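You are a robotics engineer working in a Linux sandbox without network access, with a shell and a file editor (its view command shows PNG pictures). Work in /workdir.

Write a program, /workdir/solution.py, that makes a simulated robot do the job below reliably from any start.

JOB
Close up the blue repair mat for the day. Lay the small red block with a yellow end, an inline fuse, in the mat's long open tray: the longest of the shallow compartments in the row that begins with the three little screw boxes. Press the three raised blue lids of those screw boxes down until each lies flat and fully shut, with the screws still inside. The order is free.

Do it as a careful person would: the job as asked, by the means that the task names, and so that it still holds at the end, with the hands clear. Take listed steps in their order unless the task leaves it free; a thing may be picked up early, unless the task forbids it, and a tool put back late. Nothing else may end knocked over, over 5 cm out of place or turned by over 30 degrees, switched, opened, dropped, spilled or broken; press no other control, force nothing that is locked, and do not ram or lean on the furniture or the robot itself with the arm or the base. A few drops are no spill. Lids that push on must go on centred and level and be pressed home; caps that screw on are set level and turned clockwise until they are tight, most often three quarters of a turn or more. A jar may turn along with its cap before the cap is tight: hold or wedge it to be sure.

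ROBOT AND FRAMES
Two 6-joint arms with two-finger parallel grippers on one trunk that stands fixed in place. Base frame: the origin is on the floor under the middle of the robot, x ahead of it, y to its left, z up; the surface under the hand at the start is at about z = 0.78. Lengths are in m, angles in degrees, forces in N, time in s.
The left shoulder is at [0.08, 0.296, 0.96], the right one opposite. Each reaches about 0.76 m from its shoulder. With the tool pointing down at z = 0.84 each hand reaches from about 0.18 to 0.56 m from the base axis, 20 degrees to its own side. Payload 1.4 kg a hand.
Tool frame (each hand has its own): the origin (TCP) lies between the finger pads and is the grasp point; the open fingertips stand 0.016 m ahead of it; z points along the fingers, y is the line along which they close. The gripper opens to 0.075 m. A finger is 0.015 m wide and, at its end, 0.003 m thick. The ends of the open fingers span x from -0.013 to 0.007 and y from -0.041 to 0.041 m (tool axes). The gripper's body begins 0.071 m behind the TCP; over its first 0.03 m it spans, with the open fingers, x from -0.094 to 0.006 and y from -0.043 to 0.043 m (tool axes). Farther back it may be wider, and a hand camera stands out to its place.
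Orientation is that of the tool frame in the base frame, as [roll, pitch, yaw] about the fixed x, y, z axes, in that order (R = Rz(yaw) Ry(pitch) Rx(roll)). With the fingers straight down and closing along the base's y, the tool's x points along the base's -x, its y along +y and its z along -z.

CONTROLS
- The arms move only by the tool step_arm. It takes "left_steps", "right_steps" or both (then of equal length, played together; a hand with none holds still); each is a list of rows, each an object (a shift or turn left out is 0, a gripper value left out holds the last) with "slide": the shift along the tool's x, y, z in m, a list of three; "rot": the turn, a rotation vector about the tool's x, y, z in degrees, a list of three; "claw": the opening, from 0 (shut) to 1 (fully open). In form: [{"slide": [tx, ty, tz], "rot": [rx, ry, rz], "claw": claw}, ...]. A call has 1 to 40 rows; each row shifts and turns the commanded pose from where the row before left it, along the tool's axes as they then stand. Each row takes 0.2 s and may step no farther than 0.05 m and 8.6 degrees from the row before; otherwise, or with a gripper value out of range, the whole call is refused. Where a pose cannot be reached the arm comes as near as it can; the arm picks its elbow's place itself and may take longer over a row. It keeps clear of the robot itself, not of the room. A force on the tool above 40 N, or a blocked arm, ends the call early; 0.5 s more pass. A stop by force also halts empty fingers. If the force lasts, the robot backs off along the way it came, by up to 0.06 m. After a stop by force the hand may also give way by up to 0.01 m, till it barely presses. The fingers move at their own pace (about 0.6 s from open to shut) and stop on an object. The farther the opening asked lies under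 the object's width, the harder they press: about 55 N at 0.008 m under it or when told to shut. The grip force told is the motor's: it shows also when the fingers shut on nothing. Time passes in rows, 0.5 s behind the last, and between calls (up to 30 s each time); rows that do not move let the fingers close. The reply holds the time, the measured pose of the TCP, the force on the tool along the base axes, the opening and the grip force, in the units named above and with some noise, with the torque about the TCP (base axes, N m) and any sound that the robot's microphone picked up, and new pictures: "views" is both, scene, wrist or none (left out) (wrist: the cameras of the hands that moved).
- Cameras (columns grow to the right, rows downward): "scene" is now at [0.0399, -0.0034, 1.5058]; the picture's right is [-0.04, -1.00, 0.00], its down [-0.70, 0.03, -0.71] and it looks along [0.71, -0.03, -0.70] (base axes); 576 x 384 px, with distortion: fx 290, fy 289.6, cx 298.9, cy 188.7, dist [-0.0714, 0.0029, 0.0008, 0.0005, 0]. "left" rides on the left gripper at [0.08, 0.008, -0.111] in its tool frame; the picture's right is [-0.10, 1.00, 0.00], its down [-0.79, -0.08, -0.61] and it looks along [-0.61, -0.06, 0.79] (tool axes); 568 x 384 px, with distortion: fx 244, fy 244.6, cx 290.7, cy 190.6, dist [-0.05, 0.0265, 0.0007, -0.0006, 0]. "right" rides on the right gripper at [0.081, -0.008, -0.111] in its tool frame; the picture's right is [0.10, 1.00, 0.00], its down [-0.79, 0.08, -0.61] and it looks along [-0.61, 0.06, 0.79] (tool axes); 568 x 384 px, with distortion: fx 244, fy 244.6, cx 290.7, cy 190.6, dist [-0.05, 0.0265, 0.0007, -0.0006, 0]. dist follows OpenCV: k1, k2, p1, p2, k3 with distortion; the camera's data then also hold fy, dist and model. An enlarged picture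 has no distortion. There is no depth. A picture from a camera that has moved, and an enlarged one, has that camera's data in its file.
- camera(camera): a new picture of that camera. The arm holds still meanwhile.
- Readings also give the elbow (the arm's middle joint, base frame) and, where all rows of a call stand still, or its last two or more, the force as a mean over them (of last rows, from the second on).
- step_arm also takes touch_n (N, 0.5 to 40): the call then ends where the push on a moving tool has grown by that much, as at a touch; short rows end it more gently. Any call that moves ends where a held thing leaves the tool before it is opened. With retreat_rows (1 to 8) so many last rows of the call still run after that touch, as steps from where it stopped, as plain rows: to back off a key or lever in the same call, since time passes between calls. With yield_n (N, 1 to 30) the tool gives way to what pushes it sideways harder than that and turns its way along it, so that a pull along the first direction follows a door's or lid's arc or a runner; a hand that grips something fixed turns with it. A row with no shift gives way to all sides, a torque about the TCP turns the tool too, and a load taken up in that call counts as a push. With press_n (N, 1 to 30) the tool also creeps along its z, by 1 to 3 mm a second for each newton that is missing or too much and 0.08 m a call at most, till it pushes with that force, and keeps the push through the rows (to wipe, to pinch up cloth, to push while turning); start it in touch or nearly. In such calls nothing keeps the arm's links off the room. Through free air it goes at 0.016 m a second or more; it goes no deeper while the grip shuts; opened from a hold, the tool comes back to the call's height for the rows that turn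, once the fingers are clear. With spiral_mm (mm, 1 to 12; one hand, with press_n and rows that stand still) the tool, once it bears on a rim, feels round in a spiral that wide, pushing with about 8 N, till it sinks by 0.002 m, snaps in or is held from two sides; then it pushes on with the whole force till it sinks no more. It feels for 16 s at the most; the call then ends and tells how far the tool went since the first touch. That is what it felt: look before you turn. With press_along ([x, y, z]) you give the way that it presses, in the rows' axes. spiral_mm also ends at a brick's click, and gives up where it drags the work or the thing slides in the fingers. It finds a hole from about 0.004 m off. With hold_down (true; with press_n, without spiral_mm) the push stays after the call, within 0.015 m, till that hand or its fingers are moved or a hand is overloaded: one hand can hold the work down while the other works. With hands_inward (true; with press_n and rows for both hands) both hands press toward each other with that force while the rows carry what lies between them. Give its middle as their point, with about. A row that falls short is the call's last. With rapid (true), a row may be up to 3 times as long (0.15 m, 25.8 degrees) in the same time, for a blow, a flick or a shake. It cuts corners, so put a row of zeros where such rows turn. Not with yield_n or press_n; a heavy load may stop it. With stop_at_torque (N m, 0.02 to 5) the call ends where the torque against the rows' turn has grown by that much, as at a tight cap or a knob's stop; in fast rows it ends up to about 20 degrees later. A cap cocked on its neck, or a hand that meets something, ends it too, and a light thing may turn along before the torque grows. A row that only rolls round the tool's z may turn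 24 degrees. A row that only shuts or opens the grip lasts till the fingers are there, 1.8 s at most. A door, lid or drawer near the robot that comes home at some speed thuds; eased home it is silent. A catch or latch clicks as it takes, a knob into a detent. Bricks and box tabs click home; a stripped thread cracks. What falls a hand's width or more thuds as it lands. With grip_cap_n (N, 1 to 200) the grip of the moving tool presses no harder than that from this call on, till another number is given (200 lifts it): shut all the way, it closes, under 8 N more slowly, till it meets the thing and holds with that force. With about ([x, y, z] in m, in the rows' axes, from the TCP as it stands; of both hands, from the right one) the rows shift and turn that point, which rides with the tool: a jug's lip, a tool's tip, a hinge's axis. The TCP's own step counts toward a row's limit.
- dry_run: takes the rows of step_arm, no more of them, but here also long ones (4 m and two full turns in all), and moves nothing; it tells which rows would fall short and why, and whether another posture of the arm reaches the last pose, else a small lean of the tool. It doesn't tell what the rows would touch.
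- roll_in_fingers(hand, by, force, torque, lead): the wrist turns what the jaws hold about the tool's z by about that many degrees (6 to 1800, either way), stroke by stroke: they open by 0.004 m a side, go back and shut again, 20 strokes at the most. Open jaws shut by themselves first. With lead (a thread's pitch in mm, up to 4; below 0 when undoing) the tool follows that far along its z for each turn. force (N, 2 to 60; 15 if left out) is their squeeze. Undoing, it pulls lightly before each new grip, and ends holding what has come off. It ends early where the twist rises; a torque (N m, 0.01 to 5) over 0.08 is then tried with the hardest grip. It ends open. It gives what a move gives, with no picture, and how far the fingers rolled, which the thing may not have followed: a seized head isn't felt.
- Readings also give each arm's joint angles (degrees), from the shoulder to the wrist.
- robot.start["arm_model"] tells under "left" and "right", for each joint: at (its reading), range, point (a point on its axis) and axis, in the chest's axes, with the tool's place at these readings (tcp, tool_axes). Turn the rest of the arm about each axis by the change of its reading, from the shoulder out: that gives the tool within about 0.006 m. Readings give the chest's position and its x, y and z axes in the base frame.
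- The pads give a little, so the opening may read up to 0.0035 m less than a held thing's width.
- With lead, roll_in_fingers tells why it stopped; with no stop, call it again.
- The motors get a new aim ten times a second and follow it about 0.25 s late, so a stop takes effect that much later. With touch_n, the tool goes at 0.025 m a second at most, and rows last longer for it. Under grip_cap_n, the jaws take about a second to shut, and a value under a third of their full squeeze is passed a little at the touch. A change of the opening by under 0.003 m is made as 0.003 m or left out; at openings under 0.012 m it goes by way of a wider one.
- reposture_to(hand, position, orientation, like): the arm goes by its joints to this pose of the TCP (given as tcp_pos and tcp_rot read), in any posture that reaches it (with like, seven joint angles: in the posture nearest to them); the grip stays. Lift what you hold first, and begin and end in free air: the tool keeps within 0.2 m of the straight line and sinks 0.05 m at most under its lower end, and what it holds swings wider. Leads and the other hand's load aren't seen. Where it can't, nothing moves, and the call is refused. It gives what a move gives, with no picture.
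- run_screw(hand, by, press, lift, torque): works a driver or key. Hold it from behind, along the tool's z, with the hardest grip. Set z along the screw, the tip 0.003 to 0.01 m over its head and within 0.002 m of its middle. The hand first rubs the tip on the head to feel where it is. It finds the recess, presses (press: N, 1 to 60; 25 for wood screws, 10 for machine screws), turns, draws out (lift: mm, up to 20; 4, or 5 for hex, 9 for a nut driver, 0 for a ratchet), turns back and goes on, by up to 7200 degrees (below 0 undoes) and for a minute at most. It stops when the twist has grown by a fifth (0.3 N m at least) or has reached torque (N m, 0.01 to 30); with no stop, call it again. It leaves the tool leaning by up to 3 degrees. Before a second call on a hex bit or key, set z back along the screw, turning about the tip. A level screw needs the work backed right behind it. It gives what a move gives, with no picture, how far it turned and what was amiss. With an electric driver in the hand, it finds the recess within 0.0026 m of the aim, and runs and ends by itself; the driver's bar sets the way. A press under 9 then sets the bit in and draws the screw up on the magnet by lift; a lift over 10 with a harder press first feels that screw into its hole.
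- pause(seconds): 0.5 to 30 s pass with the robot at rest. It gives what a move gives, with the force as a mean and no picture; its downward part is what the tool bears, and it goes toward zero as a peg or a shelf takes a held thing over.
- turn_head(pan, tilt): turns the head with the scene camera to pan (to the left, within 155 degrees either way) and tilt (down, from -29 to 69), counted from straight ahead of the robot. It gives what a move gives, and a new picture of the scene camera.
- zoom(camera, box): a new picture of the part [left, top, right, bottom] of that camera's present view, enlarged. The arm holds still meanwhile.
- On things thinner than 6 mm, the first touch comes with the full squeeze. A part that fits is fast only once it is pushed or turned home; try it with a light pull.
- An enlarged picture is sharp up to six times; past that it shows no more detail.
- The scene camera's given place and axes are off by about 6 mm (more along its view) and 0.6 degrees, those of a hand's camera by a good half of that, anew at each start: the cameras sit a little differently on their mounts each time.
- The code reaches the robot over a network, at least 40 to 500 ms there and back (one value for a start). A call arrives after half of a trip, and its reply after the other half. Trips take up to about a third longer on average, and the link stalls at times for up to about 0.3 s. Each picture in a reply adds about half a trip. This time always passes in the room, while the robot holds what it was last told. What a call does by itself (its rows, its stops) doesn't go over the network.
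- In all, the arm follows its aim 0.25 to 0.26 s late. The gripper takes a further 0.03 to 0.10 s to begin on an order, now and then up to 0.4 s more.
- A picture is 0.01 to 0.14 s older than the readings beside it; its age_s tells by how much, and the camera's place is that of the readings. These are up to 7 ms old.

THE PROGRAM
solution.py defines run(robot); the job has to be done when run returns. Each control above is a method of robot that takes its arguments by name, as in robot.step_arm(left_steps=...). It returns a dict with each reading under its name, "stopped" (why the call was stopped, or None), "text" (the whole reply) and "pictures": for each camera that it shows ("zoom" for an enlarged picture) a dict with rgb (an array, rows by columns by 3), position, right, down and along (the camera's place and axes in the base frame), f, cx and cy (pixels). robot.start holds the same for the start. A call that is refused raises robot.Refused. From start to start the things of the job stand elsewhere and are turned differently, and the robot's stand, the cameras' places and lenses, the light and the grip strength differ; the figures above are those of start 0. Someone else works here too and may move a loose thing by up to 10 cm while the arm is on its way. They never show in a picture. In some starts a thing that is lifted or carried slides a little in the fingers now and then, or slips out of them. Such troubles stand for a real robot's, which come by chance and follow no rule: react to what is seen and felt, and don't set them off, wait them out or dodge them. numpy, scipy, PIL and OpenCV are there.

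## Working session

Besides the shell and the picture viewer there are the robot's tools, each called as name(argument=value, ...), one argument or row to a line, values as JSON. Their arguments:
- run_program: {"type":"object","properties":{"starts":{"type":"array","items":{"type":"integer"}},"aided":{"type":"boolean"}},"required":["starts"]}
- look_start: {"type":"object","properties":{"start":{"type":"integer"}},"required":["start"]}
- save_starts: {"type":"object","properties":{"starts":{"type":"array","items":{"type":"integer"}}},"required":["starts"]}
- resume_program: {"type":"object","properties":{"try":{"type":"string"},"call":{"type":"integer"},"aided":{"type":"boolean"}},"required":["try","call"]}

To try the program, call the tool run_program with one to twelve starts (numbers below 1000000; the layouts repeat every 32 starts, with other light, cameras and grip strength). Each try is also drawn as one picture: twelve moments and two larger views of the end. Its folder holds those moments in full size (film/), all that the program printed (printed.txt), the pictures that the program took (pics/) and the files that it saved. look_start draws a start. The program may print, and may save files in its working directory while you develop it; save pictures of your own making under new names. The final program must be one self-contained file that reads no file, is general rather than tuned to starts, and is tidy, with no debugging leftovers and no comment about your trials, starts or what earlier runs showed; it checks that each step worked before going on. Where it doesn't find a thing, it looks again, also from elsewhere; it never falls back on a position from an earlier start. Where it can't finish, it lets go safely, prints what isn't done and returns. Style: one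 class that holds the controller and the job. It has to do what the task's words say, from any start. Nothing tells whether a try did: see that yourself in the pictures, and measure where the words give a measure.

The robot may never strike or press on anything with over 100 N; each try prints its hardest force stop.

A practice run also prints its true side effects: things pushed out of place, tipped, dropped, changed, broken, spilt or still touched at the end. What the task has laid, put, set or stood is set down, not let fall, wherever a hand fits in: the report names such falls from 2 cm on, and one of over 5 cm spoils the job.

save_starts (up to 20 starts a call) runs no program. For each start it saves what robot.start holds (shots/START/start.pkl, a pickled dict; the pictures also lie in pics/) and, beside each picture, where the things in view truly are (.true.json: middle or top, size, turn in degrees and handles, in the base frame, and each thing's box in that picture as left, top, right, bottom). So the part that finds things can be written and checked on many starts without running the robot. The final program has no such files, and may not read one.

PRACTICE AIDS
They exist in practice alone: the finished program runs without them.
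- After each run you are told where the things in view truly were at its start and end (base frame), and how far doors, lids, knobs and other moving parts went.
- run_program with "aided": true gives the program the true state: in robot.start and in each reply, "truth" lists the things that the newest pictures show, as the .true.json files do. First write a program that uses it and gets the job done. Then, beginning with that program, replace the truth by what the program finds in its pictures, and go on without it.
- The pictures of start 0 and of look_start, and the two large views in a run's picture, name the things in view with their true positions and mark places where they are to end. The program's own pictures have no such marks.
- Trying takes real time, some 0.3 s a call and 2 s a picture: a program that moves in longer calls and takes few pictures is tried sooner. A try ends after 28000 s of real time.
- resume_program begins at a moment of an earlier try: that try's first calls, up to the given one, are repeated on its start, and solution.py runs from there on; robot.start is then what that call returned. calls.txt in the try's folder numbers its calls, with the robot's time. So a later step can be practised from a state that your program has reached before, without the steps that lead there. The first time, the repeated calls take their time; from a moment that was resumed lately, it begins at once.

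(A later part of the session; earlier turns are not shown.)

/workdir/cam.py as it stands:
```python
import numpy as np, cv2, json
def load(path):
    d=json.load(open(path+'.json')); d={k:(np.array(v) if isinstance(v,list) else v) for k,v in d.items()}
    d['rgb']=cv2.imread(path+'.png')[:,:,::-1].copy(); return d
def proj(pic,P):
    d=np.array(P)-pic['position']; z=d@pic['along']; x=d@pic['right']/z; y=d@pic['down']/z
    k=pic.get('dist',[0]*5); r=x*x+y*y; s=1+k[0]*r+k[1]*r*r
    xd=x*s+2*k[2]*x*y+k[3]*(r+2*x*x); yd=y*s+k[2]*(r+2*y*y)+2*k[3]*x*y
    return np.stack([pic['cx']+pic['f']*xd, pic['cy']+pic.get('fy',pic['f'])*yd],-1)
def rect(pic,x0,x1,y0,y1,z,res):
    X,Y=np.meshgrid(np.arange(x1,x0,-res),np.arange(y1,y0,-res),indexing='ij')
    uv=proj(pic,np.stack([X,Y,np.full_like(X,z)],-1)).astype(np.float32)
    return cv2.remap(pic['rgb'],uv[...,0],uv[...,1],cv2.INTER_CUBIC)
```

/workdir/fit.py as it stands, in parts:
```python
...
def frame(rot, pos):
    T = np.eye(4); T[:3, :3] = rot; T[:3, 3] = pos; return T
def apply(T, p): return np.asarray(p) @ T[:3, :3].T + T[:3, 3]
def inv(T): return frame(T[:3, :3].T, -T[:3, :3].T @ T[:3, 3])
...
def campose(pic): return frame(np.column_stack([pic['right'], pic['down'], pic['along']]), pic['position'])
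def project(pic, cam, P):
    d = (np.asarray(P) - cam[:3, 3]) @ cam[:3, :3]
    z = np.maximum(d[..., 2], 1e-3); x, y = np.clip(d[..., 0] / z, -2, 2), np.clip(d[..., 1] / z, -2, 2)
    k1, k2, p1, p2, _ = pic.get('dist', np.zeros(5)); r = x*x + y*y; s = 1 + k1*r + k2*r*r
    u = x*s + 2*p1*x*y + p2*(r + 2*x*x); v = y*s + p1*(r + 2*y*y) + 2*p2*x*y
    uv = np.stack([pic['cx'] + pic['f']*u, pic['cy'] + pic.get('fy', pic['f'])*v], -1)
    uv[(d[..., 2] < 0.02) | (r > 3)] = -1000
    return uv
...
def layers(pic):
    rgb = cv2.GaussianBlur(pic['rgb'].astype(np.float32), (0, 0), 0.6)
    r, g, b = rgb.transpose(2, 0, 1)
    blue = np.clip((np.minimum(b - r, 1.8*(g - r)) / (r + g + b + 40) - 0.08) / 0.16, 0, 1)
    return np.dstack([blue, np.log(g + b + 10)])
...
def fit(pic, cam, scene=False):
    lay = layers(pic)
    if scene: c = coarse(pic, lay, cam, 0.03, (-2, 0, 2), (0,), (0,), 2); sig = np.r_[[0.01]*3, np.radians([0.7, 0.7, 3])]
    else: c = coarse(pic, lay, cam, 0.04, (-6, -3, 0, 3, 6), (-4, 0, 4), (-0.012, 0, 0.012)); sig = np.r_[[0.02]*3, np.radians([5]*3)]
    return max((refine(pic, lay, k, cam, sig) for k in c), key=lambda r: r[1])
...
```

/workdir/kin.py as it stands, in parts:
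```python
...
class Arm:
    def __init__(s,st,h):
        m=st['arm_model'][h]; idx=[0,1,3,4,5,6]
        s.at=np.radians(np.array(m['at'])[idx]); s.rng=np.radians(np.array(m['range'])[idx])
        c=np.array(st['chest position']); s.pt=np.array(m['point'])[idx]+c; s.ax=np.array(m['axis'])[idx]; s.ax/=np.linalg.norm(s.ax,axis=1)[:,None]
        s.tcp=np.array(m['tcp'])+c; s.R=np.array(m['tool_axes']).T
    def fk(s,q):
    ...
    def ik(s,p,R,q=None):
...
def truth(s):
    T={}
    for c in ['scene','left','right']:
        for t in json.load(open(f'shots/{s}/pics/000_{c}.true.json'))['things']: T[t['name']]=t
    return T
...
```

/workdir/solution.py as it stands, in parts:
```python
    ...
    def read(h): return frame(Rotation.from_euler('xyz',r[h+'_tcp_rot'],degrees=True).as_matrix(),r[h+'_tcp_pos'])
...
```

View /workdir/v/a.png

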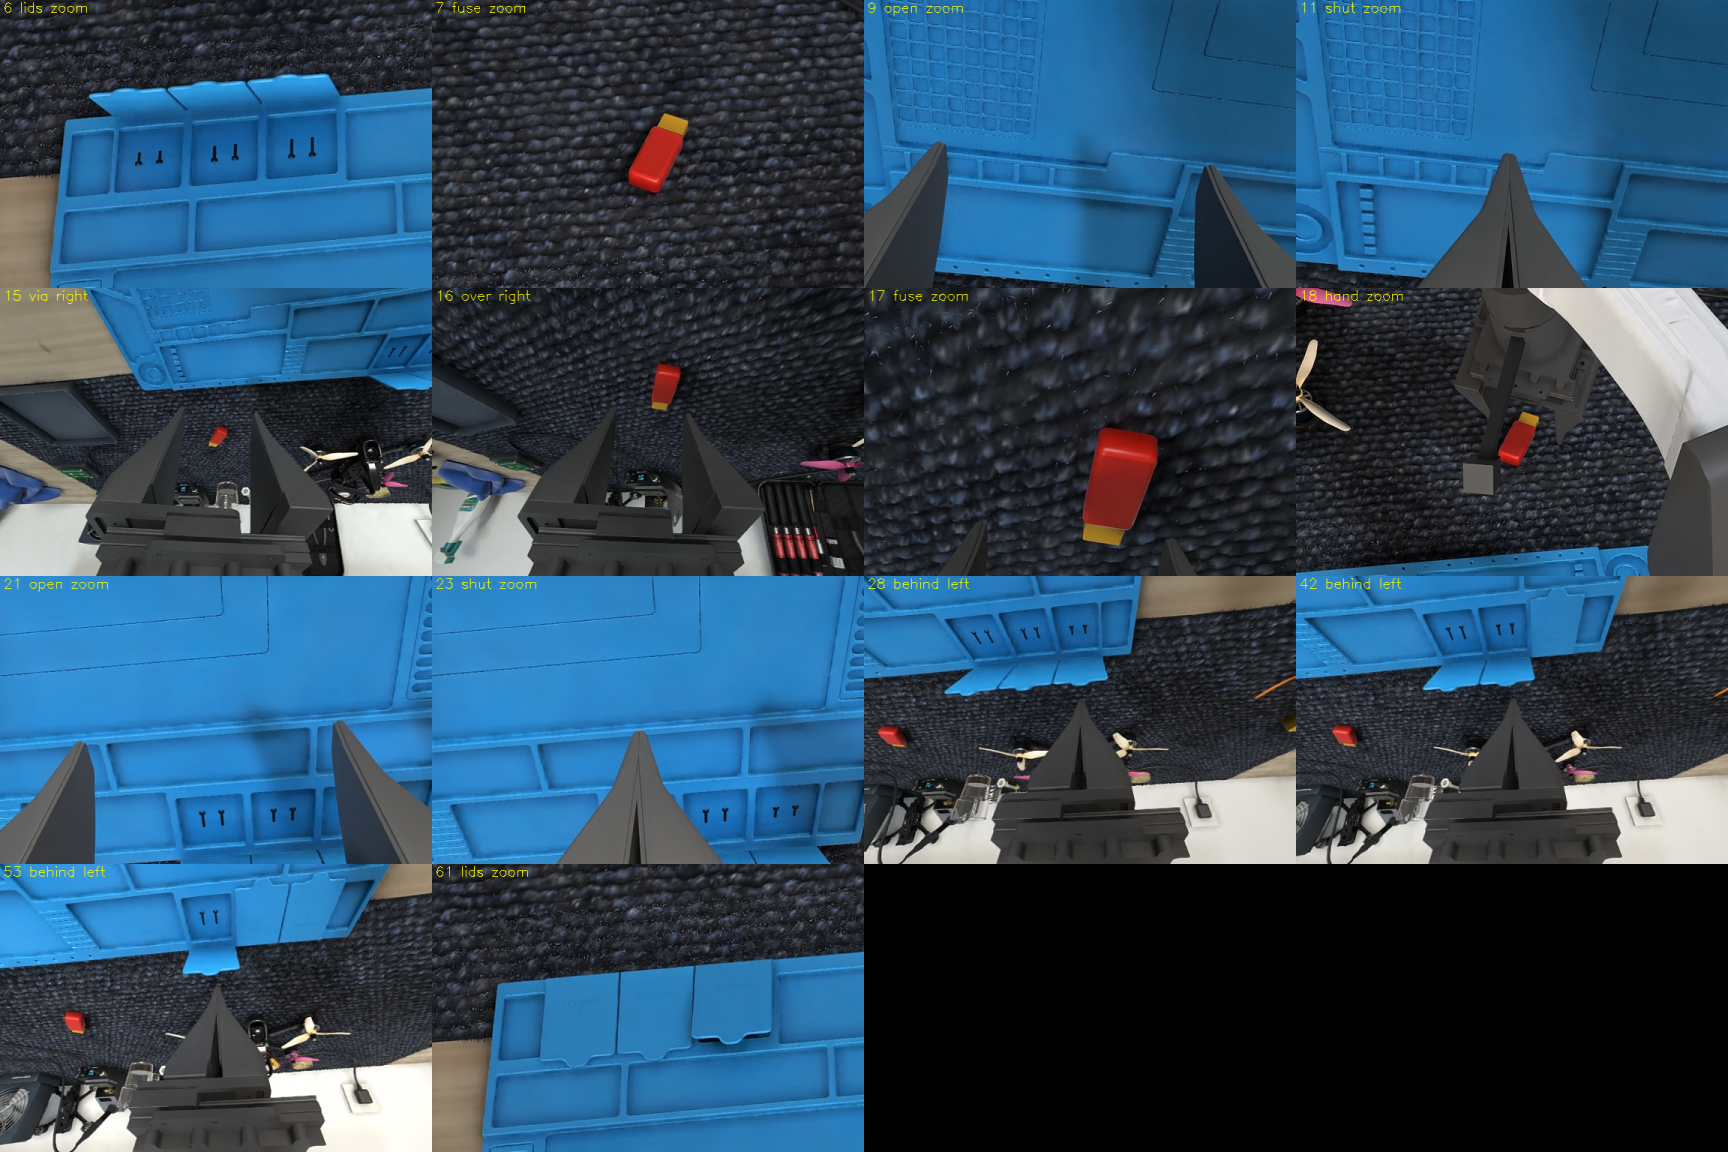

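```bash
cd /workdir; cat > t2.py <<'E'
import pickle
from fit import *
import cam as C
from scipy.optimize import least_squares
np.set_printoptions(precision=2,suppress=True,linewidth=200)
log=pickle.load(open('runs/005_start6/log.pkl','rb'))
def masks(pic):
    r,g,b=cv2.GaussianBlur(pic['rgb'].astype(np.float32),(0,0),0.7).transpose(2,0,1)
    warm=(r-b)/(r+30)>0.42
    red=warm&(g-b<0.3*(r-b)); 
    k=np.ones((3,3),np.uint8)
    return cv2.morphologyEx(warm.astype(np.uint8),cv2.MORPH_OPEN,k),cv2.morphologyEx(red.astype(np.uint8),cv2.MORPH_OPEN,k)
A=np.radians(np.arange(0,360,7.5)); D=np.c_[np.cos(A),np.sin(A)]
def obs(pic,near):
    w,r=masks(pic); n,lab,st,c=cv2.connectedComponentsWithStats(w); k=1+np.argmin(np.linalg.norm(c[1:]-near,axis=1)+1e3*(st[1:,4]<300))
    out=[]
    for m in (lab==k,(lab==k)&(r>0)):
        p=np.argwhere(m)[:,::-1]; out.append((p@D.T).max(0)+0.4)
    return np.array(out)
S=np.array([[a,b,c] for a in (-1,1) for b in (-1,1) for c in (-1,1)])
def sup(pic,cam,T,g):
    L,rl,W,H,rr,yw,yh,yr,yz=g; out=[]
    for c,h,r in (([-L/2+rl/2,0,0],[rl/2,W/2,H/2],rr),([rl/2,0,yz],[(L-rl)/2,yw/2,yh/2],yr)):
        P=apply(T,np.array(c)+S*(np.array(h)-r)); uv=project(pic,cam,P); z=(P-cam[:3,3])@cam[:3,2]
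        n=(uv-[pic['cx'],pic['cy']])/pic['f']
        out.append((uv@D.T+(r*pic['f']/z)[:,None]*np.sqrt(1+(n@D.T)**2)).max(0))
    return np.array([np.maximum(*out),out[0]])
data=[]
M=frame(np.eye(3),[0.335,0,0.789]); pic=log[5]['pictures']['zoom']; cam,n,fr=fit(pic,inv(M)@campose(pic),True); cam=M@cam; print(n,fr,(cam[:3,3]-pic['position'])*1000)
for i in (7,18): data.append((log[i]['pictures']['zoom'],cam,[0.606,-0.132,0.7865,-30],0.0003))
p=log[17]['pictures']['zoom']; data.append((p,campose(p),[0.606,-0.132,0.7865,-30],0.02))
M=frame(np.eye(3),[0.335,-0.05,0.789]); pic=C.load('runs/003_start4/pics/005_zoom'); cam,n,fr=fit(pic,inv(M)@campose(pic),True); cam=M@cam; print(n,fr,(cam[:3,3]-pic['position'])*1000)
for i in (3,4): data.append((C.load(f'runs/003_start4/pics/00{i}_zoom'),cam,[0.53,-0.099,0.7865,107],0.0003))
O=[obs(p,project(p,c,np.array([x[:3]]))[0]) for p,c,x,s in data]
def res(v):
    g=v[:9]/1000; r=[(v[[0,2,3]]-[53,20,13])*3,[v[8]*.3]]
    for k,(p,c,x,s) in enumerate(data):
        d=v[9+4*k:13+4*k]; T=frame(Rotation.from_euler('z',x[3]+d[3],degrees=True).as_matrix(),np.array(x[:3])+d[:3]/1000)
        r+=[(sup(p,c,T,g)-O[k]).ravel(),[d[2]/1000/s]]
    return np.concatenate(r)
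r=least_squares(res,np.r_[53,40,20,13,3,16,8,1,0,np.zeros(4*len(data))],loss='soft_l1'); print(r.x[:9]); print(r.x[9:].reshape(-1,4)); print(np.std(r.fun))
# finger tips
def tips(pic):
    m=cv2.morphologyEx((layers(pic)[...,0]<0.5).astype(np.uint8),cv2.MORPH_OPEN,np.ones((5,5)))
    return m
for i,j,h in ((9,11,'right'),(21,23,'left')):
    st=log[i-1]; T=frame(Rotation.from_euler('xyz',st[h+'_tcp_rot'],degrees=True).as_matrix(),st[h+'_tcp_pos'])
    for k,ys in ((i,(-0.039,0.039)),(j,(0,))):
        pic=log[k]['pictures']['zoom']; st=log[k-1]; T=frame(Rotation.from_euler('xyz',st[h+'_tcp_rot'],degrees=True).as_matrix(),st[h+'_tcp_pos'])
        cam=inv(T)@campose(pic); m=tips(pic); print(h,cam[:3,3]*1000,st[h+'_finger_gap'],pic['f'])
        for y in ys:
            uv=project(pic,cam,np.array([[0.006,y,0.016],[0.006,y,0.026]])); up=uv[1]-uv[0]; up/=np.linalg.norm(up)
            p=np.argwhere(m)[:,::-1]; p=p[np.linalg.norm(p-uv[0],axis=1)<70]; s=p@up; a=p[s>s.max()-6].mean(0)
            print('  ',y,uv[0],a)
E
python3 t2.py
```

```text
410 0.8216432865731463 [ 3.15 -1.54 -5.12]
499 0.8785211267605634 [ 0.67 -0.17  7.56]
[53.07 39.86 19.62 14.11  2.92 16.53 10.96  2.22  0.25]
[[-0.66 -0.73  0.06 -0.2 ]
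 [-0.56 -0.62  0.01 -0.15]
 [10.26  9.45 29.49 -1.72]
 [-0.71 -0.19 -0.03 -0.44]
 [-0.82 -0.15 -0.03 -0.14]]
0.6236924164107382
right [  81.     -7.41 -110.71] 0.075 631.2
   -0.039 [115.01 184.15] [100.05 192.67]
   0.039 [449.97 213.27] [453.58 223.76]
right [  80.79   -7.3  -110.61] 0.0 631.2
   0 [285.25 198.76] [280.18 208.  ]
left [  79.59    8.31 -111.08] 0.075 631.2
   -0.039 [116.62 205.21] [106.68 224.73]
   0.039 [452.83 177.08] [444.54 196.33]
left [  80.32    8.87 -110.66] 0.0 631.2
   0 [278.84 197.89] [273.24 209.97]
```

```bash
cd /workdir; cat > main.py <<'E'
"""Shuts the repair mat's three screw boxes and lays the inline fuse in its long tray.

The head camera finds the mat and the fuse. Each hand then corrects its own pose by fitting the
mat's rims in its camera, and finds heights by touch.

A "pose" is [x, y, z, yaw, pitch, roll] of the fingertips in the base frame (m, degrees); at zero
angles the fingers point down, and a positive pitch points them ahead. A "frame" is a 4 x 4 matrix.
"""
import itertools

import cv2
import numpy as np
from scipy.optimize import least_squares
from scipy.spatial import cKDTree
from scipy.spatial.transform import Rotation

HANDS = ("left", "right")
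BENCH_Z = 0.78
PARK = {"left": [0.30, 0.38, 0.97, 0, 0, 0], "right": [0.28, -0.46, 0.97, 0, 0, 0]}
HEAD_VIEWS = ((-6, 56), (-28, 52), (18, 52), (-6, 42), (-6, 68))

# The gripper, in its tool frame.
FINGERS_DOWN = np.diag([-1.0, 1.0, -1.0])
TIP = np.array([0.0, 0.0, 0.016])
TIP_CORNER = np.array([0.003, 0.0015, 0.016])   # as the hand camera sees it; y is added to half the gap
FULL_GAP = 0.075
FINGER_HULL = np.array([[0.006, 0.003, 0.016], [-0.008, 0.003, 0.016], [0.006, 0.007, -0.004],
                        [-0.020, 0.007, -0.004], [0.006, 0.018, -0.029], [-0.045, 0.018, -0.029]])
BODY_HULL = np.array([[-0.094, 0.043, -0.071], [-0.094, -0.043, -0.071], [0.092, 0.0, -0.102]])

# The mat, in its own frame: origin over its middle at the height of the rims, x toward the boxes.
MAT_HALF = np.array([0.150, 0.225])
MAT_HEIGHT = 0.009
FLOOR_DEPTH = 0.006
POCKETS = ((0.1012, 0.1408, 0.1976, 0.2199), (0.1012, 0.1408, 0.1605, 0.1949),
           (0.1012, 0.1408, 0.1205, 0.1559), (0.1012, 0.1408, 0.0785, 0.1159),
           (0.0960, 0.1393, -0.0075, 0.0736), (0.0853, 0.1388, -0.1746, -0.0316),
           (0.0619, 0.0924, 0.1555, 0.2198), (0.0619, 0.0924, 0.0486, 0.1516),
           (0.0619, 0.0924, -0.0278, 0.0445))
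# Edges as (from, to, height, direction away from the upper side).
OUTLINE = (((0.1495, -0.177), (0.1495, 0.070), 0, (1, 0)), ((0.1495, 0.205), (0.1495, 0.223), 0, (1, 0)),
           ((0.1495, -0.220), (0.1495, -0.183), -0.004, (1, 0)), ((0.060, 0.2245), (0.148, 0.2245), -0.001, (0, 1)),
           ((-0.145, 0.2245), (0.055, 0.2245), -0.004, (0, 1)), ((-0.145, -0.2245), (0.145, -0.2245), -0.004, (0, -1)),
           ((-0.15, -0.22), (-0.15, 0.22), -0.006, (-1, 0)))
LEDGES = (((0.058, -0.030), (0.058, 0.222), 0, (-1, 0)), ((0.080, -0.177), (0.080, -0.035), 0, (-1, 0)),
          ((0.082, -0.179), (0.146, -0.179), 0, (0, -1)), ((0.060, -0.0324), (0.078, -0.0324), 0, (0, -1)),
          ((0.089, -0.157), (0.134, -0.157), 0, (0, 1)), ((0.089, -0.1635), (0.134, -0.1635), 0, (0, -1)))
TRAY_MIDDLE = np.array([0.112, -0.091, -FLOOR_DEPTH])
TRAY_HALF = np.array([0.026, 0.058])
HINGE_X = 0.149
LID_Y = (0.178, 0.138, 0.097)
LID_LENGTH = 0.049
PRESS_FORCES = (16, 23, 30, 36)

# The fuse, in its own frame (x toward the yellow end): rounded boxes as (middle, half size, radius).
FUSE_SIZE = np.array([0.053, 0.020, 0.013])
FUSE_PARTS = (((-0.0066, 0, 0), (0.0199, 0.0099, 0.0068), 0.003), ((0.0199, 0, 0), (0.0066, 0.0082, 0.0054), 0.002))
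CORNERS = np.array(list(itertools.product((-1, 1), repeat=3)))
BEARINGS = np.array([[np.cos(a), np.sin(a)] for a in np.radians(np.arange(0, 360, 7.5))])
HOVER = 0.06
CARRY = 0.032


def frame(rotation, position):
    result = np.eye(4)
    result[:3, :3], result[:3, 3] = rotation, position
    return result


def inverse(t):
    return frame(t[:3, :3].T, -t[:3, :3].T @ t[:3, 3])


def apply(t, points):
    return np.asarray(points) @ t[:3, :3].T + t[:3, 3]


def nudge(change, about):
    """The motion that turns by the rotation vector change[3:] about a point and shifts by change[:3]."""
    turn = Rotation.from_rotvec(change[3:]).as_matrix()
    return frame(turn, change[:3] + about - turn @ about)


def difference(new, old, point):
    """The change, as nudge takes it, that brings a point of the frame old to its place in new."""
    return np.r_[apply(new, point) - apply(old, point), Rotation.from_matrix(new[:3, :3] @ old[:3, :3].T).as_rotvec()]


def level_frame(position, yaw, roll=0):
    return frame(Rotation.from_euler("ZX", [yaw, roll], degrees=True).as_matrix(), position)


def heading(t):
    return np.degrees(np.arctan2(t[1, 0], t[0, 0]))


def wrap(angle):
    return (angle + 180) % 360 - 180


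def tool_axes(poses):
    return Rotation.from_euler("ZYX", np.asarray(poses)[..., 3:] * [1, -1, 1], degrees=True).as_matrix() @ FINGERS_DOWN


def tool_frame(pose):
    axes = tool_axes(pose)
    return frame(axes, pose[:3] - axes @ TIP)


def raised(pose, height):
    return np.asarray(pose) + [0, 0, height, 0, 0, 0]


def camera_frame(picture):
    return frame(np.column_stack([picture["right"], picture["down"], picture["along"]]), picture["position"])


def project(picture, camera, points):
    """Pixels of points; those that the lens can't see land far outside the picture."""
    local = (np.asarray(points) - camera[:3, 3]) @ camera[:3, :3]
    x, y = (np.clip(local[..., i] / np.maximum(local[..., 2], 1e-3), -2, 2) for i in (0, 1))
    k1, k2, p1, p2, _ = picture.get("dist", np.zeros(5))
    r2 = x * x + y * y
    gain = 1 + k1 * r2 + k2 * r2 * r2
    u = x * gain + 2 * p1 * x * y + p2 * (r2 + 2 * x * x)
    v = y * gain + p1 * (r2 + 2 * y * y) + 2 * p2 * x * y
    pixels = np.stack([picture["cx"] + picture["f"] * u, picture["cy"] + picture.get("fy", picture["f"]) * v], -1)
    pixels[(local[..., 2] < 0.02) | (r2 > 3)] = -1000
    return pixels


def on_plane(picture, camera, pixels, height):
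    """Where the rays through pixels meet a level plane; NaN for rays that miss it."""
    lens = np.array([[picture["f"], 0, picture["cx"]], [0, picture.get("fy", picture["f"]), picture["cy"]], [0, 0, 1]])
    flat = cv2.undistortPoints(np.asarray(pixels, float).reshape(-1, 1, 2), lens,
                               np.asarray(picture.get("dist", np.zeros(5)), float))[:, 0]
    rays = np.c_[flat, np.ones(len(flat))] @ camera[:3, :3].T
    rays[rays[:, 2] > -0.05] = np.nan
    return camera[:3, 3] + rays * ((height - camera[2, 3]) / rays[:, 2:])


def sample(layer, pixels):
    pixels = pixels.astype(np.float32)
    return cv2.remap(layer, pixels[..., 0], pixels[..., 1], cv2.INTER_LINEAR, borderValue=(np.nan,) * 4)


def channels(picture):
    return cv2.GaussianBlur(picture["rgb"].astype(np.float32), (0, 0), 0.6).transpose(2, 0, 1)


def mat_layers(picture):
    """For each pixel: how blue it is (0 to 1), and the logarithm of its brightness."""
    r, g, b = channels(picture)
    blue = np.clip((np.minimum(b - r, 1.8 * (g - r)) / (r + g + b + 40) - 0.08) / 0.16, 0, 1)
    return np.dstack([blue, np.log(g + b + 10)])


def fuse_masks(picture):
    """The pixels that are red or yellow, and those of them that are red."""
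    r, g, b = channels(picture)
    warm = (r - b) / (r + 25) > np.where(g - b < 0.3 * (r - b), 0.40, 0.52)
    return warm, warm & (g - b < 0.3 * (r - b))


def cleaned(mask, size):
    return cv2.morphologyEx(mask.astype(np.uint8), cv2.MORPH_OPEN, np.ones((size, size), np.uint8))


def edge_strength(upper, lower):
    """How much two samples of mat_layers look like the sides of a rim, and of the mat's outline."""
    rim = np.tanh((upper[..., 1] - lower[..., 1]) / 0.2) * np.minimum(upper[..., 0], lower[..., 0]) ** 2
    return np.nan_to_num(rim), np.nan_to_num(upper[..., 0] - lower[..., 0])


class RepairMatJob:
    """The controller and the job. A step that fails raises RuntimeError, and the job looks afresh."""

    def __init__(self, robot):
        self.robot = robot
        self.state = robot.start
        self.given_mount = {hand: inverse(self.read_frame(hand)) @ camera_frame(robot.start["pictures"][hand])
                            for hand in HANDS}
        self.mount = {}                                    # hand cameras in the tool frame, once calibrated
        self.error = {hand: np.zeros(6) for hand in HANDS}  # from the read tool frame to the true one
        self.edge_points, self.edge_normals, self.on_outline = self.mat_edges()
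        self.scene = self.scene_camera = self.mat = None
        self.latched = set()
        self.holding = None

    # ---------------------------------------------------------------- moving

    def read_frame(self, hand):
        axes = Rotation.from_euler("xyz", self.state[hand + "_tcp_rot"], degrees=True).as_matrix()
        return frame(axes, self.state[hand + "_tcp_pos"])

    def corrected(self, hand, tool, sign=1):
        """The true tool frame for a read one; with sign -1 the other way round."""
        return nudge(sign * self.error[hand], apply(tool, TIP)) @ tool

    def pose(self, hand):
        tool = self.corrected(hand, self.read_frame(hand))
        angles = Rotation.from_matrix(tool[:3, :3] @ FINGERS_DOWN).as_euler("ZYX", degrees=True)
        return np.r_[apply(tool, TIP), angles * [1, -1, 1]]

    def gap(self, hand):
        return self.state[hand + "_finger_gap"]

    def move(self, hand, *way, gap=None, pace=0.03, touch=None):
        """Goes through poses at pace m a row. With touch (N) it tells whether it met something."""
        rows, start, last = [], self.pose(hand), self.read_frame(hand)
        for goal in np.array(way, float):
            count = int(max(np.linalg.norm(goal[:3] - start[:3]) / pace, np.abs(goal[3:] - start[3:]).sum() / 7)) + 1
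            for pose in np.linspace(start, goal, count + 1)[1:]:
                tool = self.corrected(hand, tool_frame(pose), -1)
                step, last = inverse(last) @ tool, tool
                rows.append({"slide": step[:3, 3].tolist(),
                             "rot": Rotation.from_matrix(step[:3, :3]).as_rotvec(degrees=True).tolist()})
            start = goal
        if gap is not None:
            rows[0]["claw"] = min(gap / FULL_GAP, 1.0)
        options = {"touch_n": touch} if touch else {}
        for first in range(0, len(rows), 40):
            self.state = self.robot.step_arm(**{hand + "_steps": rows[first:first + 40]}, **options)
            stopped = self.state["stopped"]
            if stopped and touch and "as was asked" in stopped:
                return True
            if stopped:
                raise RuntimeError(f"the {hand} hand was {stopped}")
        return False

    def settle(self, hand, goal, tolerance=0.003, **options):
        """Goes to a pose, and makes up for what the soft joints leave undone."""
        for _ in range(3):
            self.move(hand, goal, **options)
            miss = np.linalg.norm(self.pose(hand)[:3] - goal[:3])
            if miss < tolerance:
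                return
        if miss > 0.015:
            raise RuntimeError(f"the {hand} hand can't get to {np.round(goal[:3], 3)}")

    def set_gap(self, hand, gap):
        self.state = self.robot.step_arm(**{hand + "_steps": [{"claw": min(gap / FULL_GAP, 1.0)}, {}, {}]})

    def touch_down(self, hand, floor):
        """Lowers the fingertips till they, or what they hold, rest. Tells how far above floor that is."""
        goal = self.pose(hand)
        goal[2] = floor - 0.014
        for force in (4, 6):
            self.move(hand, goal, pace=0.005, touch=force)
            if self.pose(hand)[2] - floor < 0.005:
                break
        return self.pose(hand)[2] - floor

    def park(self, hand):
        pose = self.pose(hand)
        if np.linalg.norm(pose[:3] - PARK[hand][:3]) < 0.03:
            return
        height = max(BENCH_Z + 0.11 - pose[2], 0)
        clear = self.backed_off(pose[None], height)[0]
        self.move(hand, clear, np.r_[PARK[hand][:2], max(clear[2], BENCH_Z + 0.15), 0, 0, 0], PARK[hand], pace=0.04)

    @staticmethod
    def backed_off(poses, height):
        """Poses lifted by height, and drawn back a little where the fingers lean."""
        fingers = tool_axes(poses)[:, :, 2]
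        return poses + height * np.c_[-0.5 * fingers[:, :2], np.ones(len(poses)), np.zeros((len(poses), 3))]

    def reach_margin(self, hand, poses):
        """How far poses lie inside the arm's range, in m; a degree at the wrist counts as 2 mm."""
        model = self.robot.start["arm_model"][hand]
        chest = np.array(self.robot.start["chest position"])
        base, shoulder, _, elbow, wrist, cross, spindle = np.array(model["point"]) + chest
        spin = np.array(model["axis"][6])
        centre = spindle + spin * ((cross - spindle) @ spin)
        offset = np.array(model["tool_axes"]) @ (centre - chest - model["tcp"])
        upper, fore, link = (np.linalg.norm(v) for v in (elbow - shoulder, wrist - elbow, centre - wrist))
        at = model["at"]
        forearm_bend = at[1] + at[3] - np.degrees(np.arccos((wrist - elbow)[2] / fore))

        axes = tool_axes(poses)
        place = poses[:, :3] - self.error[hand][:3] + axes @ (offset - TIP)
        out = place[:, :2] - base[:2]
        radius = np.linalg.norm(out, axis=1)
        out = out / radius[:, None]
        side = np.c_[-out[:, 1], out[:, 0], np.zeros(len(out))]
        lean = np.arctan2((axes[:, :2, 2] * out).sum(1), axes[:, 2, 2]) % (2 * np.pi)
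        ahead = radius - np.linalg.norm((shoulder - base)[:2]) - link * np.sin(lean)
        above = place[:, 2] - shoulder[2] - link * np.cos(lean)
        span = np.hypot(ahead, above)
        inner = np.arccos(np.clip((span ** 2 + fore ** 2 - upper ** 2) / (2 * span * fore), -1, 1))
        wrist_pitch = np.degrees(lean - np.arctan2(ahead, above) - inner) - forearm_bend
        wrist_spin = np.degrees(np.arctan2((axes[:, :, 0] * side).sum(1), (axes[:, :, 1] * side).sum(1)))
        return np.min([upper + fore - span, 0.002 * (model["range"][4][1] - np.abs(wrist_pitch)),
                       0.002 * (model["range"][6][1] - np.abs(wrist_spin))], axis=0)

    # ---------------------------------------------------------------- pictures

    def enlarge(self, name, picture, pixels, margin):
        """An enlarged picture that holds the given pixels of that camera's plain picture."""
        size = np.array(picture["rgb"].shape[1::-1])
        low, high = pixels.min(0) - margin, pixels.max(0) + margin
        box = size * np.clip(((high - low) / size).max(), 1 / 6, 1)
        corner = np.clip((low + high - box) / 2, 0, size - box)
        return self.robot.zoom(camera=name, box=[int(v) for v in (*corner, *(corner + box))])["pictures"]["zoom"]

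    def hand_picture(self, hand):
        return self.robot.camera(camera=hand)["pictures"][hand]

    def read_frame_of(self, hand, picture):
        return camera_frame(picture) @ inverse(self.given_mount[hand])

    def hand_camera(self, hand, picture):
        return self.corrected(hand, self.read_frame_of(hand, picture)) @ self.mount[hand]

    # ---------------------------------------------------------------- the mat

    @staticmethod
    def mat_edges():
        """Points on the mat's edges, their normals, and which of them lie on its outline."""
        edges = [(*edge, True) for edge in OUTLINE] + [(*edge, False) for edge in LEDGES]
        for x0, x1, y0, y1 in POCKETS:
            edges += [((x, y0 + 0.002), (x, y1 - 0.002), 0, (n, 0), False) for x, n in ((x0, 1), (x1, -1))]
            edges += [((x0 + 0.002, y), (x1 - 0.002, y), 0, (0, n), False) for y, n in ((y0, 1), (y1, -1))]
        rows = np.array([[*point, height, *normal, 0, outline] for a, b, height, normal, outline in edges
                         for point in np.linspace(a, b, max(2, int(np.hypot(*np.subtract(a, b)) / 0.006)))])
        return rows[:, :3], rows[:, 3:6], rows[:, 6] > 0

    def mat_guesses(self, picture, layers, camera, reach, turns):
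        """The camera frames that fit best when the mat is tried at many shifts, for each of turns."""
        cell = 0.0015
        cells = int(reach / cell)
        low = -(MAT_HALF + reach + 0.03)
        x, y = np.meshgrid(*(np.arange(v, -v, cell) for v in low), indexing="ij")
        top = sample(layers, project(picture, camera, np.dstack([x, y, 0 * x])))
        maps = []
        for axis, sign in ((0, 1), (0, -1), (1, 1), (1, -1)):
            for strength in edge_strength(np.roll(top, sign, axis), np.roll(top, -sign, axis)):
                strength = cv2.GaussianBlur(cv2.dilate(np.maximum(strength, 0), np.ones((3, 3))), (0, 0), 1)
                maps.append(strength - cv2.blur(strength, (21, 21)))
        windows = np.lib.stride_tricks.sliding_window_view(np.array(maps), (2 * cells + 1,) * 2, axis=(1, 2))
        nx, ny = self.edge_normals[:, :2].T
        kind = 2 * np.where(nx != 0, nx < 0, 2 + (ny < 0)) + self.on_outline
        eye = camera[:3, 3]
        middle = (eye - camera[:3, 2] * eye[2] / min(camera[2, 2], -0.8)) * [1, 1, 0]
        found = []
        for turn in turns:
            motion = nudge(np.r_[0, 0, turn[3], np.radians(turn[:3])], middle)
            points = apply(motion, self.edge_points)
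            points = eye + (points - eye) * eye[2] / (eye[2] - points[:, 2:])
            index = np.round((points[:, :2] - low) / cell).astype(int) - cells
            inside = ((index >= 0) & (index < windows.shape[1:3])).all(1)
            score = windows[kind[inside], index[inside, 0], index[inside, 1]].sum(0)
            shift = (np.array(np.unravel_index(score.argmax(), score.shape)) - cells) * cell
            found.append((score.max(), inverse(frame(np.eye(3), [*shift, 0]) @ motion) @ camera))
        return [guess for _, guess in sorted(found, key=lambda item: -item[0])[:4]]

    def edge_offsets(self, picture, layers, camera, reach):
        """How far along its normal each edge point shows in the picture, and how clearly."""
        offsets = np.linspace(-reach, reach, 25)
        upper, lower = (sample(layers, project(picture, camera, self.edge_points[:, None]
                                               + (offsets + side)[:, None] * self.edge_normals[:, None]))
                        for side in (-0.001, 0.001))
        rim, outline = edge_strength(upper, lower)
        strength = np.where(self.on_outline[:, None], outline, rim)
        best = (strength * (1 - 0.3 * (offsets / reach) ** 2)).argmax(1)
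        return offsets[best], strength[np.arange(len(best)), best]

    def fit_mat(self, picture, prior, pivot, spread, reach, turns):
        """The camera's frame in the mat's frame, or None.

        spread tells how far the prior may be off: shifts of pivot (a point in the camera's frame), then turns.
        """
        layers = mat_layers(picture)
        best, best_score = None, 0
        for camera in [prior] + self.mat_guesses(picture, layers, prior, reach, turns):
            for width in (0.005, 0.004, 0.003, 0.002, 0.002):
                offsets, strength = self.edge_offsets(picture, layers, camera, width)
                use = strength > 0.15
                points, slope, offsets = self.edge_points[use], self.edge_normals[use], offsets[use]
                rays = points - camera[:3, 3]
                slope[:, 2] = -(slope * rays).sum(1) / rays[:, 2]
                about = apply(camera, pivot)
                jacobian = -np.hstack([slope, np.cross(points - about, slope)])
                drift, change = difference(camera, prior, pivot), np.zeros(6)
                for _ in range(5):
                    weight = np.sqrt(np.minimum(strength[use] / 0.6, 1)) / 0.002 ** 2
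                    weight /= 1 + (3 * (jacobian @ change - offsets) / width) ** 2
                    change = np.linalg.solve(jacobian.T @ (jacobian * weight[:, None]) + np.diag(spread ** -2.0),
                                             jacobian.T @ (weight * offsets) - drift / spread ** 2)
                camera = nudge(change, about) @ camera
            offsets, strength = self.edge_offsets(picture, layers, camera, 0.002)
            matched = ((strength > 0.15) & (np.abs(offsets) < 0.001)).sum()
            upper = project(picture, camera, self.edge_points - 0.002 * self.edge_normals)
            visible = (sample(layers, upper[:, None])[:, 0, 0] > 0.7).sum()
            score = matched - 2 * ((difference(camera, prior, pivot) / spread) ** 2).sum()
            if matched >= max(60, 0.5 * visible) and score > best_score:
                best, best_score = camera, score
        return best

    def find_mat(self, pan, tilt):
        """Looks that way with the head. Sets the mat's frame and the head camera's, if the mat shows."""
        self.state = self.robot.turn_head(pan=pan, tilt=tilt)
        scene = self.state["pictures"]["scene"]
        given, top = camera_frame(scene), BENCH_Z + MAT_HEIGHT
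        count, labels, stats, _ = cv2.connectedComponentsWithStats(cleaned(mat_layers(scene)[..., 0] > 0.6, 3))
        if count < 2:
            return False
        points = on_plane(scene, given, np.argwhere(labels == 1 + stats[1:, 4].argmax())[:, ::-1], top)
        if np.isnan(points).any():
            return False
        middle, _, angle = cv2.minAreaRect((points[:, :2] * 1000).astype(np.float32))
        rough = level_frame([*np.divide(middle, 1000), top], (angle + 45) % 90 - 45)
        picture = self.enlarge("scene", scene, project(scene, given, apply(rough, CORNERS * [*MAT_HALF, 0])), 10)
        camera = self.fit_mat(picture, inverse(rough) @ given, np.zeros(3), np.r_[0.04, 0.04, 0.015, 0.012, 0.012, 0.06],
                              0.045, [(0, 0, yaw, lift) for yaw in (-3, -1.5, 0, 1.5, 3) for lift in (-0.012, 0, 0.012)])
        if camera is None:
            return False
        seen = given @ inverse(camera)
        ray = seen[:3, 3] - given[:3, 3]
        self.mat = level_frame(given[:3, 3] + ray * (top - given[2, 3]) / ray[2], heading(seen))
        self.scene, self.scene_camera = scene, self.mat @ camera
        return True

    def scene_close_up(self, points):
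        return self.enlarge("scene", self.scene, project(self.scene, self.scene_camera, points), 8)

    def mat_pose(self, point, yaw=0, pitch=0):
        return np.r_[apply(self.mat, point), heading(self.mat) + yaw, pitch, 0]

    def floor_under(self, point):
        on_mat = (np.abs(apply(inverse(self.mat), point)[:2]) < MAT_HALF).all()
        return BENCH_Z + on_mat * (MAT_HEIGHT - FLOOR_DEPTH)

    # ---------------------------------------------------------------- where a hand truly is

    def calibrate_camera(self, hand):
        """Finds where the camera sits on the hand, from the open fingertips seen against the mat."""
        given = self.given_mount[hand]
        tips = np.array([(TIP_CORNER + [0, self.gap(hand) / 2, 0]) * [1, side, 1] for side in (-1, 1)])
        plain = self.robot.start["pictures"][hand]
        picture = self.enlarge(hand, plain, project(plain, given, tips), 40)
        fingers = np.argwhere(cleaned(mat_layers(picture)[..., 0] < 0.5, 5))[:, ::-1]
        seen = []
        for tip, beyond in zip(project(picture, given, tips), project(picture, given, tips + [0, 0, 0.01])):
            near = fingers[np.linalg.norm(fingers - tip, axis=1) < 85]
            if len(near) < 100:
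                raise RuntimeError(f"the {hand} camera doesn't show the fingertips")
            along = near @ (beyond - tip) / np.linalg.norm(beyond - tip)
            seen.append(near[along > along.max() - 6].mean(0))
        fit = least_squares(lambda shift: (project(picture, frame(np.eye(3), shift) @ given, tips) - seen).ravel(),
                            np.zeros(3), x_scale=0.001)
        if np.abs(fit.fun).max() > 5 or np.linalg.norm(fit.x) > 0.025:
            raise RuntimeError(f"the {hand} camera doesn't show the fingertips clearly")
        self.mount[hand] = frame(np.eye(3), fit.x) @ given

    def locate_hand(self, hand, wide=False):
        """Corrects the hand's pose by the mat in its camera. Tells whether that worked."""
        picture = self.hand_picture(hand)
        if wide:
            spread, reach = np.r_[0.015, 0.015, 0.006, 0.06, 0.06, 0.06], 0.045
            turns = itertools.product((-4, 0, 4), (-4, 0, 4), (-6, -3, 0, 3, 6), (-0.008, 0, 0.008))
        else:
            spread, reach = np.r_[0.004, 0.004, 0.002, 0.02, 0.02, 0.02], 0.012
            turns = itertools.product((-1.5, 1.5), (-1.5, 1.5), (-1.5, 0, 1.5), (0,))
        camera = self.fit_mat(picture, inverse(self.mat) @ self.hand_camera(hand, picture),
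                              apply(inverse(self.mount[hand]), TIP), spread, reach, turns)
        if camera is not None:
            tool = self.mat @ camera @ inverse(self.mount[hand])
            self.error[hand] = difference(tool, self.read_frame_of(hand, picture), TIP)
        return camera is not None

    def bring_over_mat(self, hand):
        """Brings the open hand over the mat, where it calibrates its camera and finds its true pose."""
        side = 0.10 if hand == "left" else -0.07
        trouble = RuntimeError(f"the {hand} camera doesn't find the mat")
        for ahead, aside in ((0.02, 0), (-0.03, 0), (0.0, -0.4 * side)):
            self.move(hand, self.mat_pose([ahead, side + aside, 0.09]), gap=FULL_GAP, pace=0.04)
            try:
                if hand not in self.mount:
                    self.calibrate_camera(hand)
                if self.locate_hand(hand, wide=True):
                    return
            except RuntimeError as error:
                trouble = error
        raise trouble

    # ---------------------------------------------------------------- the lids

    def lid_readings(self):
        """For each lid: how far it stands out behind the mat (m), and how dark the darkest line on its box is."""
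        picture = self.scene_close_up(apply(self.mat, [[0.09, 0.21, 0], [0.21, 0.065, 0]]))
        layers = mat_layers(picture)
        readings = []
        for middle in LID_Y:
            x, y = np.meshgrid(np.arange(0.094, 0.22, 0.0004), middle + np.arange(-0.015, 0.0151, 0.0005), indexing="ij")
            top = sample(layers, project(picture, self.scene_camera, apply(self.mat, np.dstack([x, y, 0 * x + 0.002]))))
            behind = (x[:, 0] > HINGE_X + 0.003) & (np.nan_to_num(top[..., 0]).mean(1) > 0.5)
            box = top[x[:, 0] < HINGE_X - 0.004, :, 1]
            darkness = np.percentile((np.median(box, axis=0) - box).max(0), 85)
            readings.append((behind.sum() * 0.0004, darkness))
        return readings

    def open_lids(self):
        return [lid for lid, (behind, darkness) in enumerate(self.lid_readings())
                if behind > 0.002 or not darkness < (0.75 if lid in self.latched else 0.45)]

    def lid_way(self, lid, pitch):
        """Down behind the raised lid, then forward and down round its hinge."""
        return np.array([self.mat_pose([HINGE_X + 0.004 - radius * np.cos(angle), LID_Y[lid],
                                        0.004 + radius * np.sin(angle)], pitch=pitch)
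                         for radius, angle in zip((0.078, 0.046, 0.046, 0.046, 0.046), np.radians([92, 92, 70, 50, 35]))])

    def lid_stance(self, lids):
        """The hand that reaches the lids with the least lean, and that lean."""
        for pitch, hand in itertools.product(range(12, 38, 2), HANDS):
            if all(self.reach_margin(hand, self.lid_way(lid, pitch)).min() > 0.012 for lid in lids):
                return hand, pitch
        raise RuntimeError("the lids are out of reach")

    def shut_lid(self, hand, lid, pitch):
        way = self.lid_way(lid, pitch)
        self.move(hand, raised(self.pose(hand), max(way[0, 2] - self.pose(hand)[2], 0)), way[0], gap=0)
        if not self.locate_hand(hand):
            raise RuntimeError("the mat isn't where it was")
        self.move(hand, way[1], pace=0.012)
        self.move(hand, *way[2:], pace=0.01)
        spot = self.mat_pose([HINGE_X - 0.039, LID_Y[lid], 0.002], pitch=pitch)
        self.move(hand, raised(spot, 0.018), pace=0.006)
        self.locate_hand(hand)
        self.move(hand, raised(spot, 0.008), pace=0.006)
        for force in PRESS_FORCES:
            self.move(hand, raised(self.pose(hand), -force / 350), pace=0.005, touch=force)
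            if "click" in self.state["text"] and np.linalg.norm(self.pose(hand)[:2] - spot[:2]) < 0.015:
                self.latched.add(lid)
                break
        for _ in range(3):
            self.move(hand, raised(spot, 0.06), pace=0.02)
            if self.pose(hand)[2] > spot[2] + 0.04:
                break

    def shut_lids(self, lids):
        hand, pitch = self.lid_stance(lids)
        self.bring_over_mat(hand)
        for lid in lids:
            self.latched.discard(lid)
            self.shut_lid(hand, lid, pitch)
        self.park(hand)

    # ---------------------------------------------------------------- seeing the fuse

    def red_spots(self, picture, camera):
        """Places on the bench where the picture shows a red patch of about the fuse's size."""
        count, _, stats, middles = cv2.connectedComponentsWithStats(fuse_masks(picture)[1].astype(np.uint8))
        if count < 2:
            return []
        places = on_plane(picture, camera, middles[1:], BENCH_Z + FUSE_SIZE[2] / 2)
        areas = stats[1:, 4] * (((places - camera[:3, 3]) @ camera[:3, 2]) / picture["f"]) ** 2
        return list(places[(areas > 1e-4) & (areas < 20e-4)])

    @staticmethod
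    def fuse_extents(picture, camera, fuse):
        """How far the fuse reaches in the picture along each of BEARINGS: as a whole, and its red part."""
        parts = []
        for middle, half, radius in FUSE_PARTS:
            points = apply(fuse, middle + CORNERS * (np.array(half) - radius))
            pixels = project(picture, camera, points)
            depth = np.maximum((points - camera[:3, 3]) @ camera[:3, 2], 0.02)
            slant = np.hypot(1, (pixels - [picture["cx"], picture["cy"]]) @ BEARINGS.T / picture["f"])
            parts.append((pixels @ BEARINGS.T + slant * (radius * picture["f"] / depth)[:, None]).max(0))
        return np.array([np.maximum(*parts), parts[0]])

    def fit_fuse(self, picture, camera, guesses, spread, tolerance=0.0007):
        """The fuse's frame from its outline in an enlarged picture, or None. spread is in the base's axes."""
        place = guesses[0][:3, 3]
        scale = picture["f"] / max((place - camera[:3, 3]) @ camera[:3, 2], 0.02)
        warm, red = (cleaned(mask, 3) for mask in fuse_masks(picture))
        count, labels, stats, middles = cv2.connectedComponentsWithStats(red)
        distances = np.linalg.norm(middles - project(picture, camera, place[None]), axis=1)
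        patches = [i for i in range(1, count) if stats[i, 4] > 6e-5 * scale ** 2 and distances[i] < 0.04 * scale]
        if not patches:
            return None
        body = labels == max(patches, key=lambda i: stats[i, 4])
        near = cv2.distanceTransform((~body).astype(np.uint8), cv2.DIST_L2, 3)
        _, groups = cv2.connectedComponents(warm)
        whole = np.isin(groups, groups[(near < 0.003 * scale) & (warm > 0)]) & (near < 0.022 * scale)
        seen = np.array([(np.argwhere(mask)[:, ::-1] @ BEARINGS.T).max(0) + 0.4 for mask in (whole, body)])

        best, best_cost = None, np.inf
        for guess in guesses:
            def placed(x, guess=guess):
                return nudge(x[:6] * spread, guess[:3, 3]) @ guess

            def misfit(x):
                offsets = (self.fuse_extents(picture, camera, placed(x)) + x[6] - seen).ravel() / (0.0005 * scale)
                return np.r_[0.5 * offsets / (1 + offsets ** 2) ** 0.25, x]

            fit = least_squares(misfit, np.zeros(7), max_nfev=40)
            error = np.abs(self.fuse_extents(picture, camera, placed(fit.x)) + fit.x[6] - seen).mean() / scale
            if error < tolerance and fit.cost < best_cost:
                best, best_cost = placed(fit.x), fit.cost
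        return best

    def lying_fuse(self, picture, camera, place, spread):
        """Fits a fuse that lies near place, flat or on its edge."""
        floor = self.floor_under(place)
        return self.fit_fuse(picture, camera, [level_frame([*place[:2], floor + height / 2], yaw, roll)
                                               for height, roll in ((FUSE_SIZE[2], 0), (FUSE_SIZE[1], 90))
                                               for yaw in range(0, 360, 60)], spread)

    def find_fuse(self):
        """The fuse's frame by the head camera, and points on the things round it; None if it doesn't show."""
        tray = apply(self.mat, TRAY_MIDDLE)
        for place in sorted(self.red_spots(self.scene, self.scene_camera), key=lambda p: np.linalg.norm(p - tray))[:4]:
            picture = self.scene_close_up(place[None])
            fuse = self.lying_fuse(picture, self.scene_camera, place, np.array([0.05, 0.05, 0.001, 0.03, 0.03, 2]))
            if fuse is not None:
                return fuse, self.clutter(picture, fuse)
        return None

    def clutter(self, picture, fuse):
        """Where things that stand out from the dark cloth behind the mat may be, at two likely heights."""
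        light = cv2.medianBlur(picture["rgb"].max(2), 7)
        other = (mat_layers(picture)[..., 0] < 0.3) & (light > 1.8 * np.median(light) + 10)
        pixels = np.argwhere(cleaned(other, 3))[::5, ::-1]
        if len(pixels) == 0:
            return np.zeros((0, 2))
        points = np.vstack([on_plane(picture, self.scene_camera, pixels, BENCH_Z + height) for height in (0.01, 0.035)])
        keep = np.tile((np.abs(apply(inverse(fuse), points[:len(pixels)])[:, :2]) > FUSE_SIZE[:2] / 2 + 0.008).any(1), 2)
        return points[keep & (apply(inverse(self.mat), points)[:, 0] > MAT_HALF[0]), :2]

    def fuse_close_up(self, hand, picture, place):
        pixels = project(picture, self.hand_camera(hand, picture), place + 0.028 * CORNERS * [1, 1, 0.4])
        return self.enlarge(hand, picture, pixels, 6)

    def fuse_from_hand(self, hand, expected):
        """The fuse that lies near where it is expected, by the hand's camera; None if it doesn't show."""
        picture = self.hand_picture(hand)
        spots = self.red_spots(picture, self.hand_camera(hand, picture))
        for place in sorted(spots, key=lambda p: np.linalg.norm(p - expected))[:2]:
            close = self.fuse_close_up(hand, picture, place)
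            fuse = self.lying_fuse(close, self.hand_camera(hand, close), place,
                                   np.array([0.05, 0.05, 0.003, 0.03, 0.03, 2]))
            if fuse is not None:
                return fuse
        return None

    def fuse_in_hand(self, hand, expected):
        """The held fuse's frame in the tool frame, measured afresh where it shows well enough."""
        picture = self.hand_picture(hand)
        tool = self.corrected(hand, self.read_frame_of(hand, picture))
        close = self.fuse_close_up(hand, picture, apply(tool, expected[:3, 3]))
        fuse = self.fit_fuse(close, self.mount[hand], [expected], np.array([0.008, 0.002, 0.004, 0.08, 0.2, 0.08]), 0.0012)
        return expected if fuse is None else fuse

    def in_tray(self, fuse):
        corners = apply(inverse(self.mat) @ fuse, CORNERS * (FUSE_SIZE / 2 - 0.001))
        return (np.abs(corners - TRAY_MIDDLE)[:, :2] < TRAY_HALF).all()

    # ---------------------------------------------------------------- moving the fuse

    def crowding(self, poses, gaps, clutter):
        """A cost for gripping poses whose fingers, body or camera come near the mat's edge or other things."""
        fingers = FINGER_HULL + gaps[:, None, None] * [0, 0.5, 0]
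        hull = np.concatenate([fingers, fingers * [1, -1, 1], np.broadcast_to(BODY_HULL, (len(poses), 3, 3))], axis=1)
        points = np.einsum("nij,nkj->nki", tool_axes(poses), hull - TIP) + poses[:, None, :3]
        local = apply(inverse(self.mat), points)
        clearance = np.maximum((np.abs(local[..., :2]) - MAT_HALF).max(-1), local[..., 2] + 0.002)
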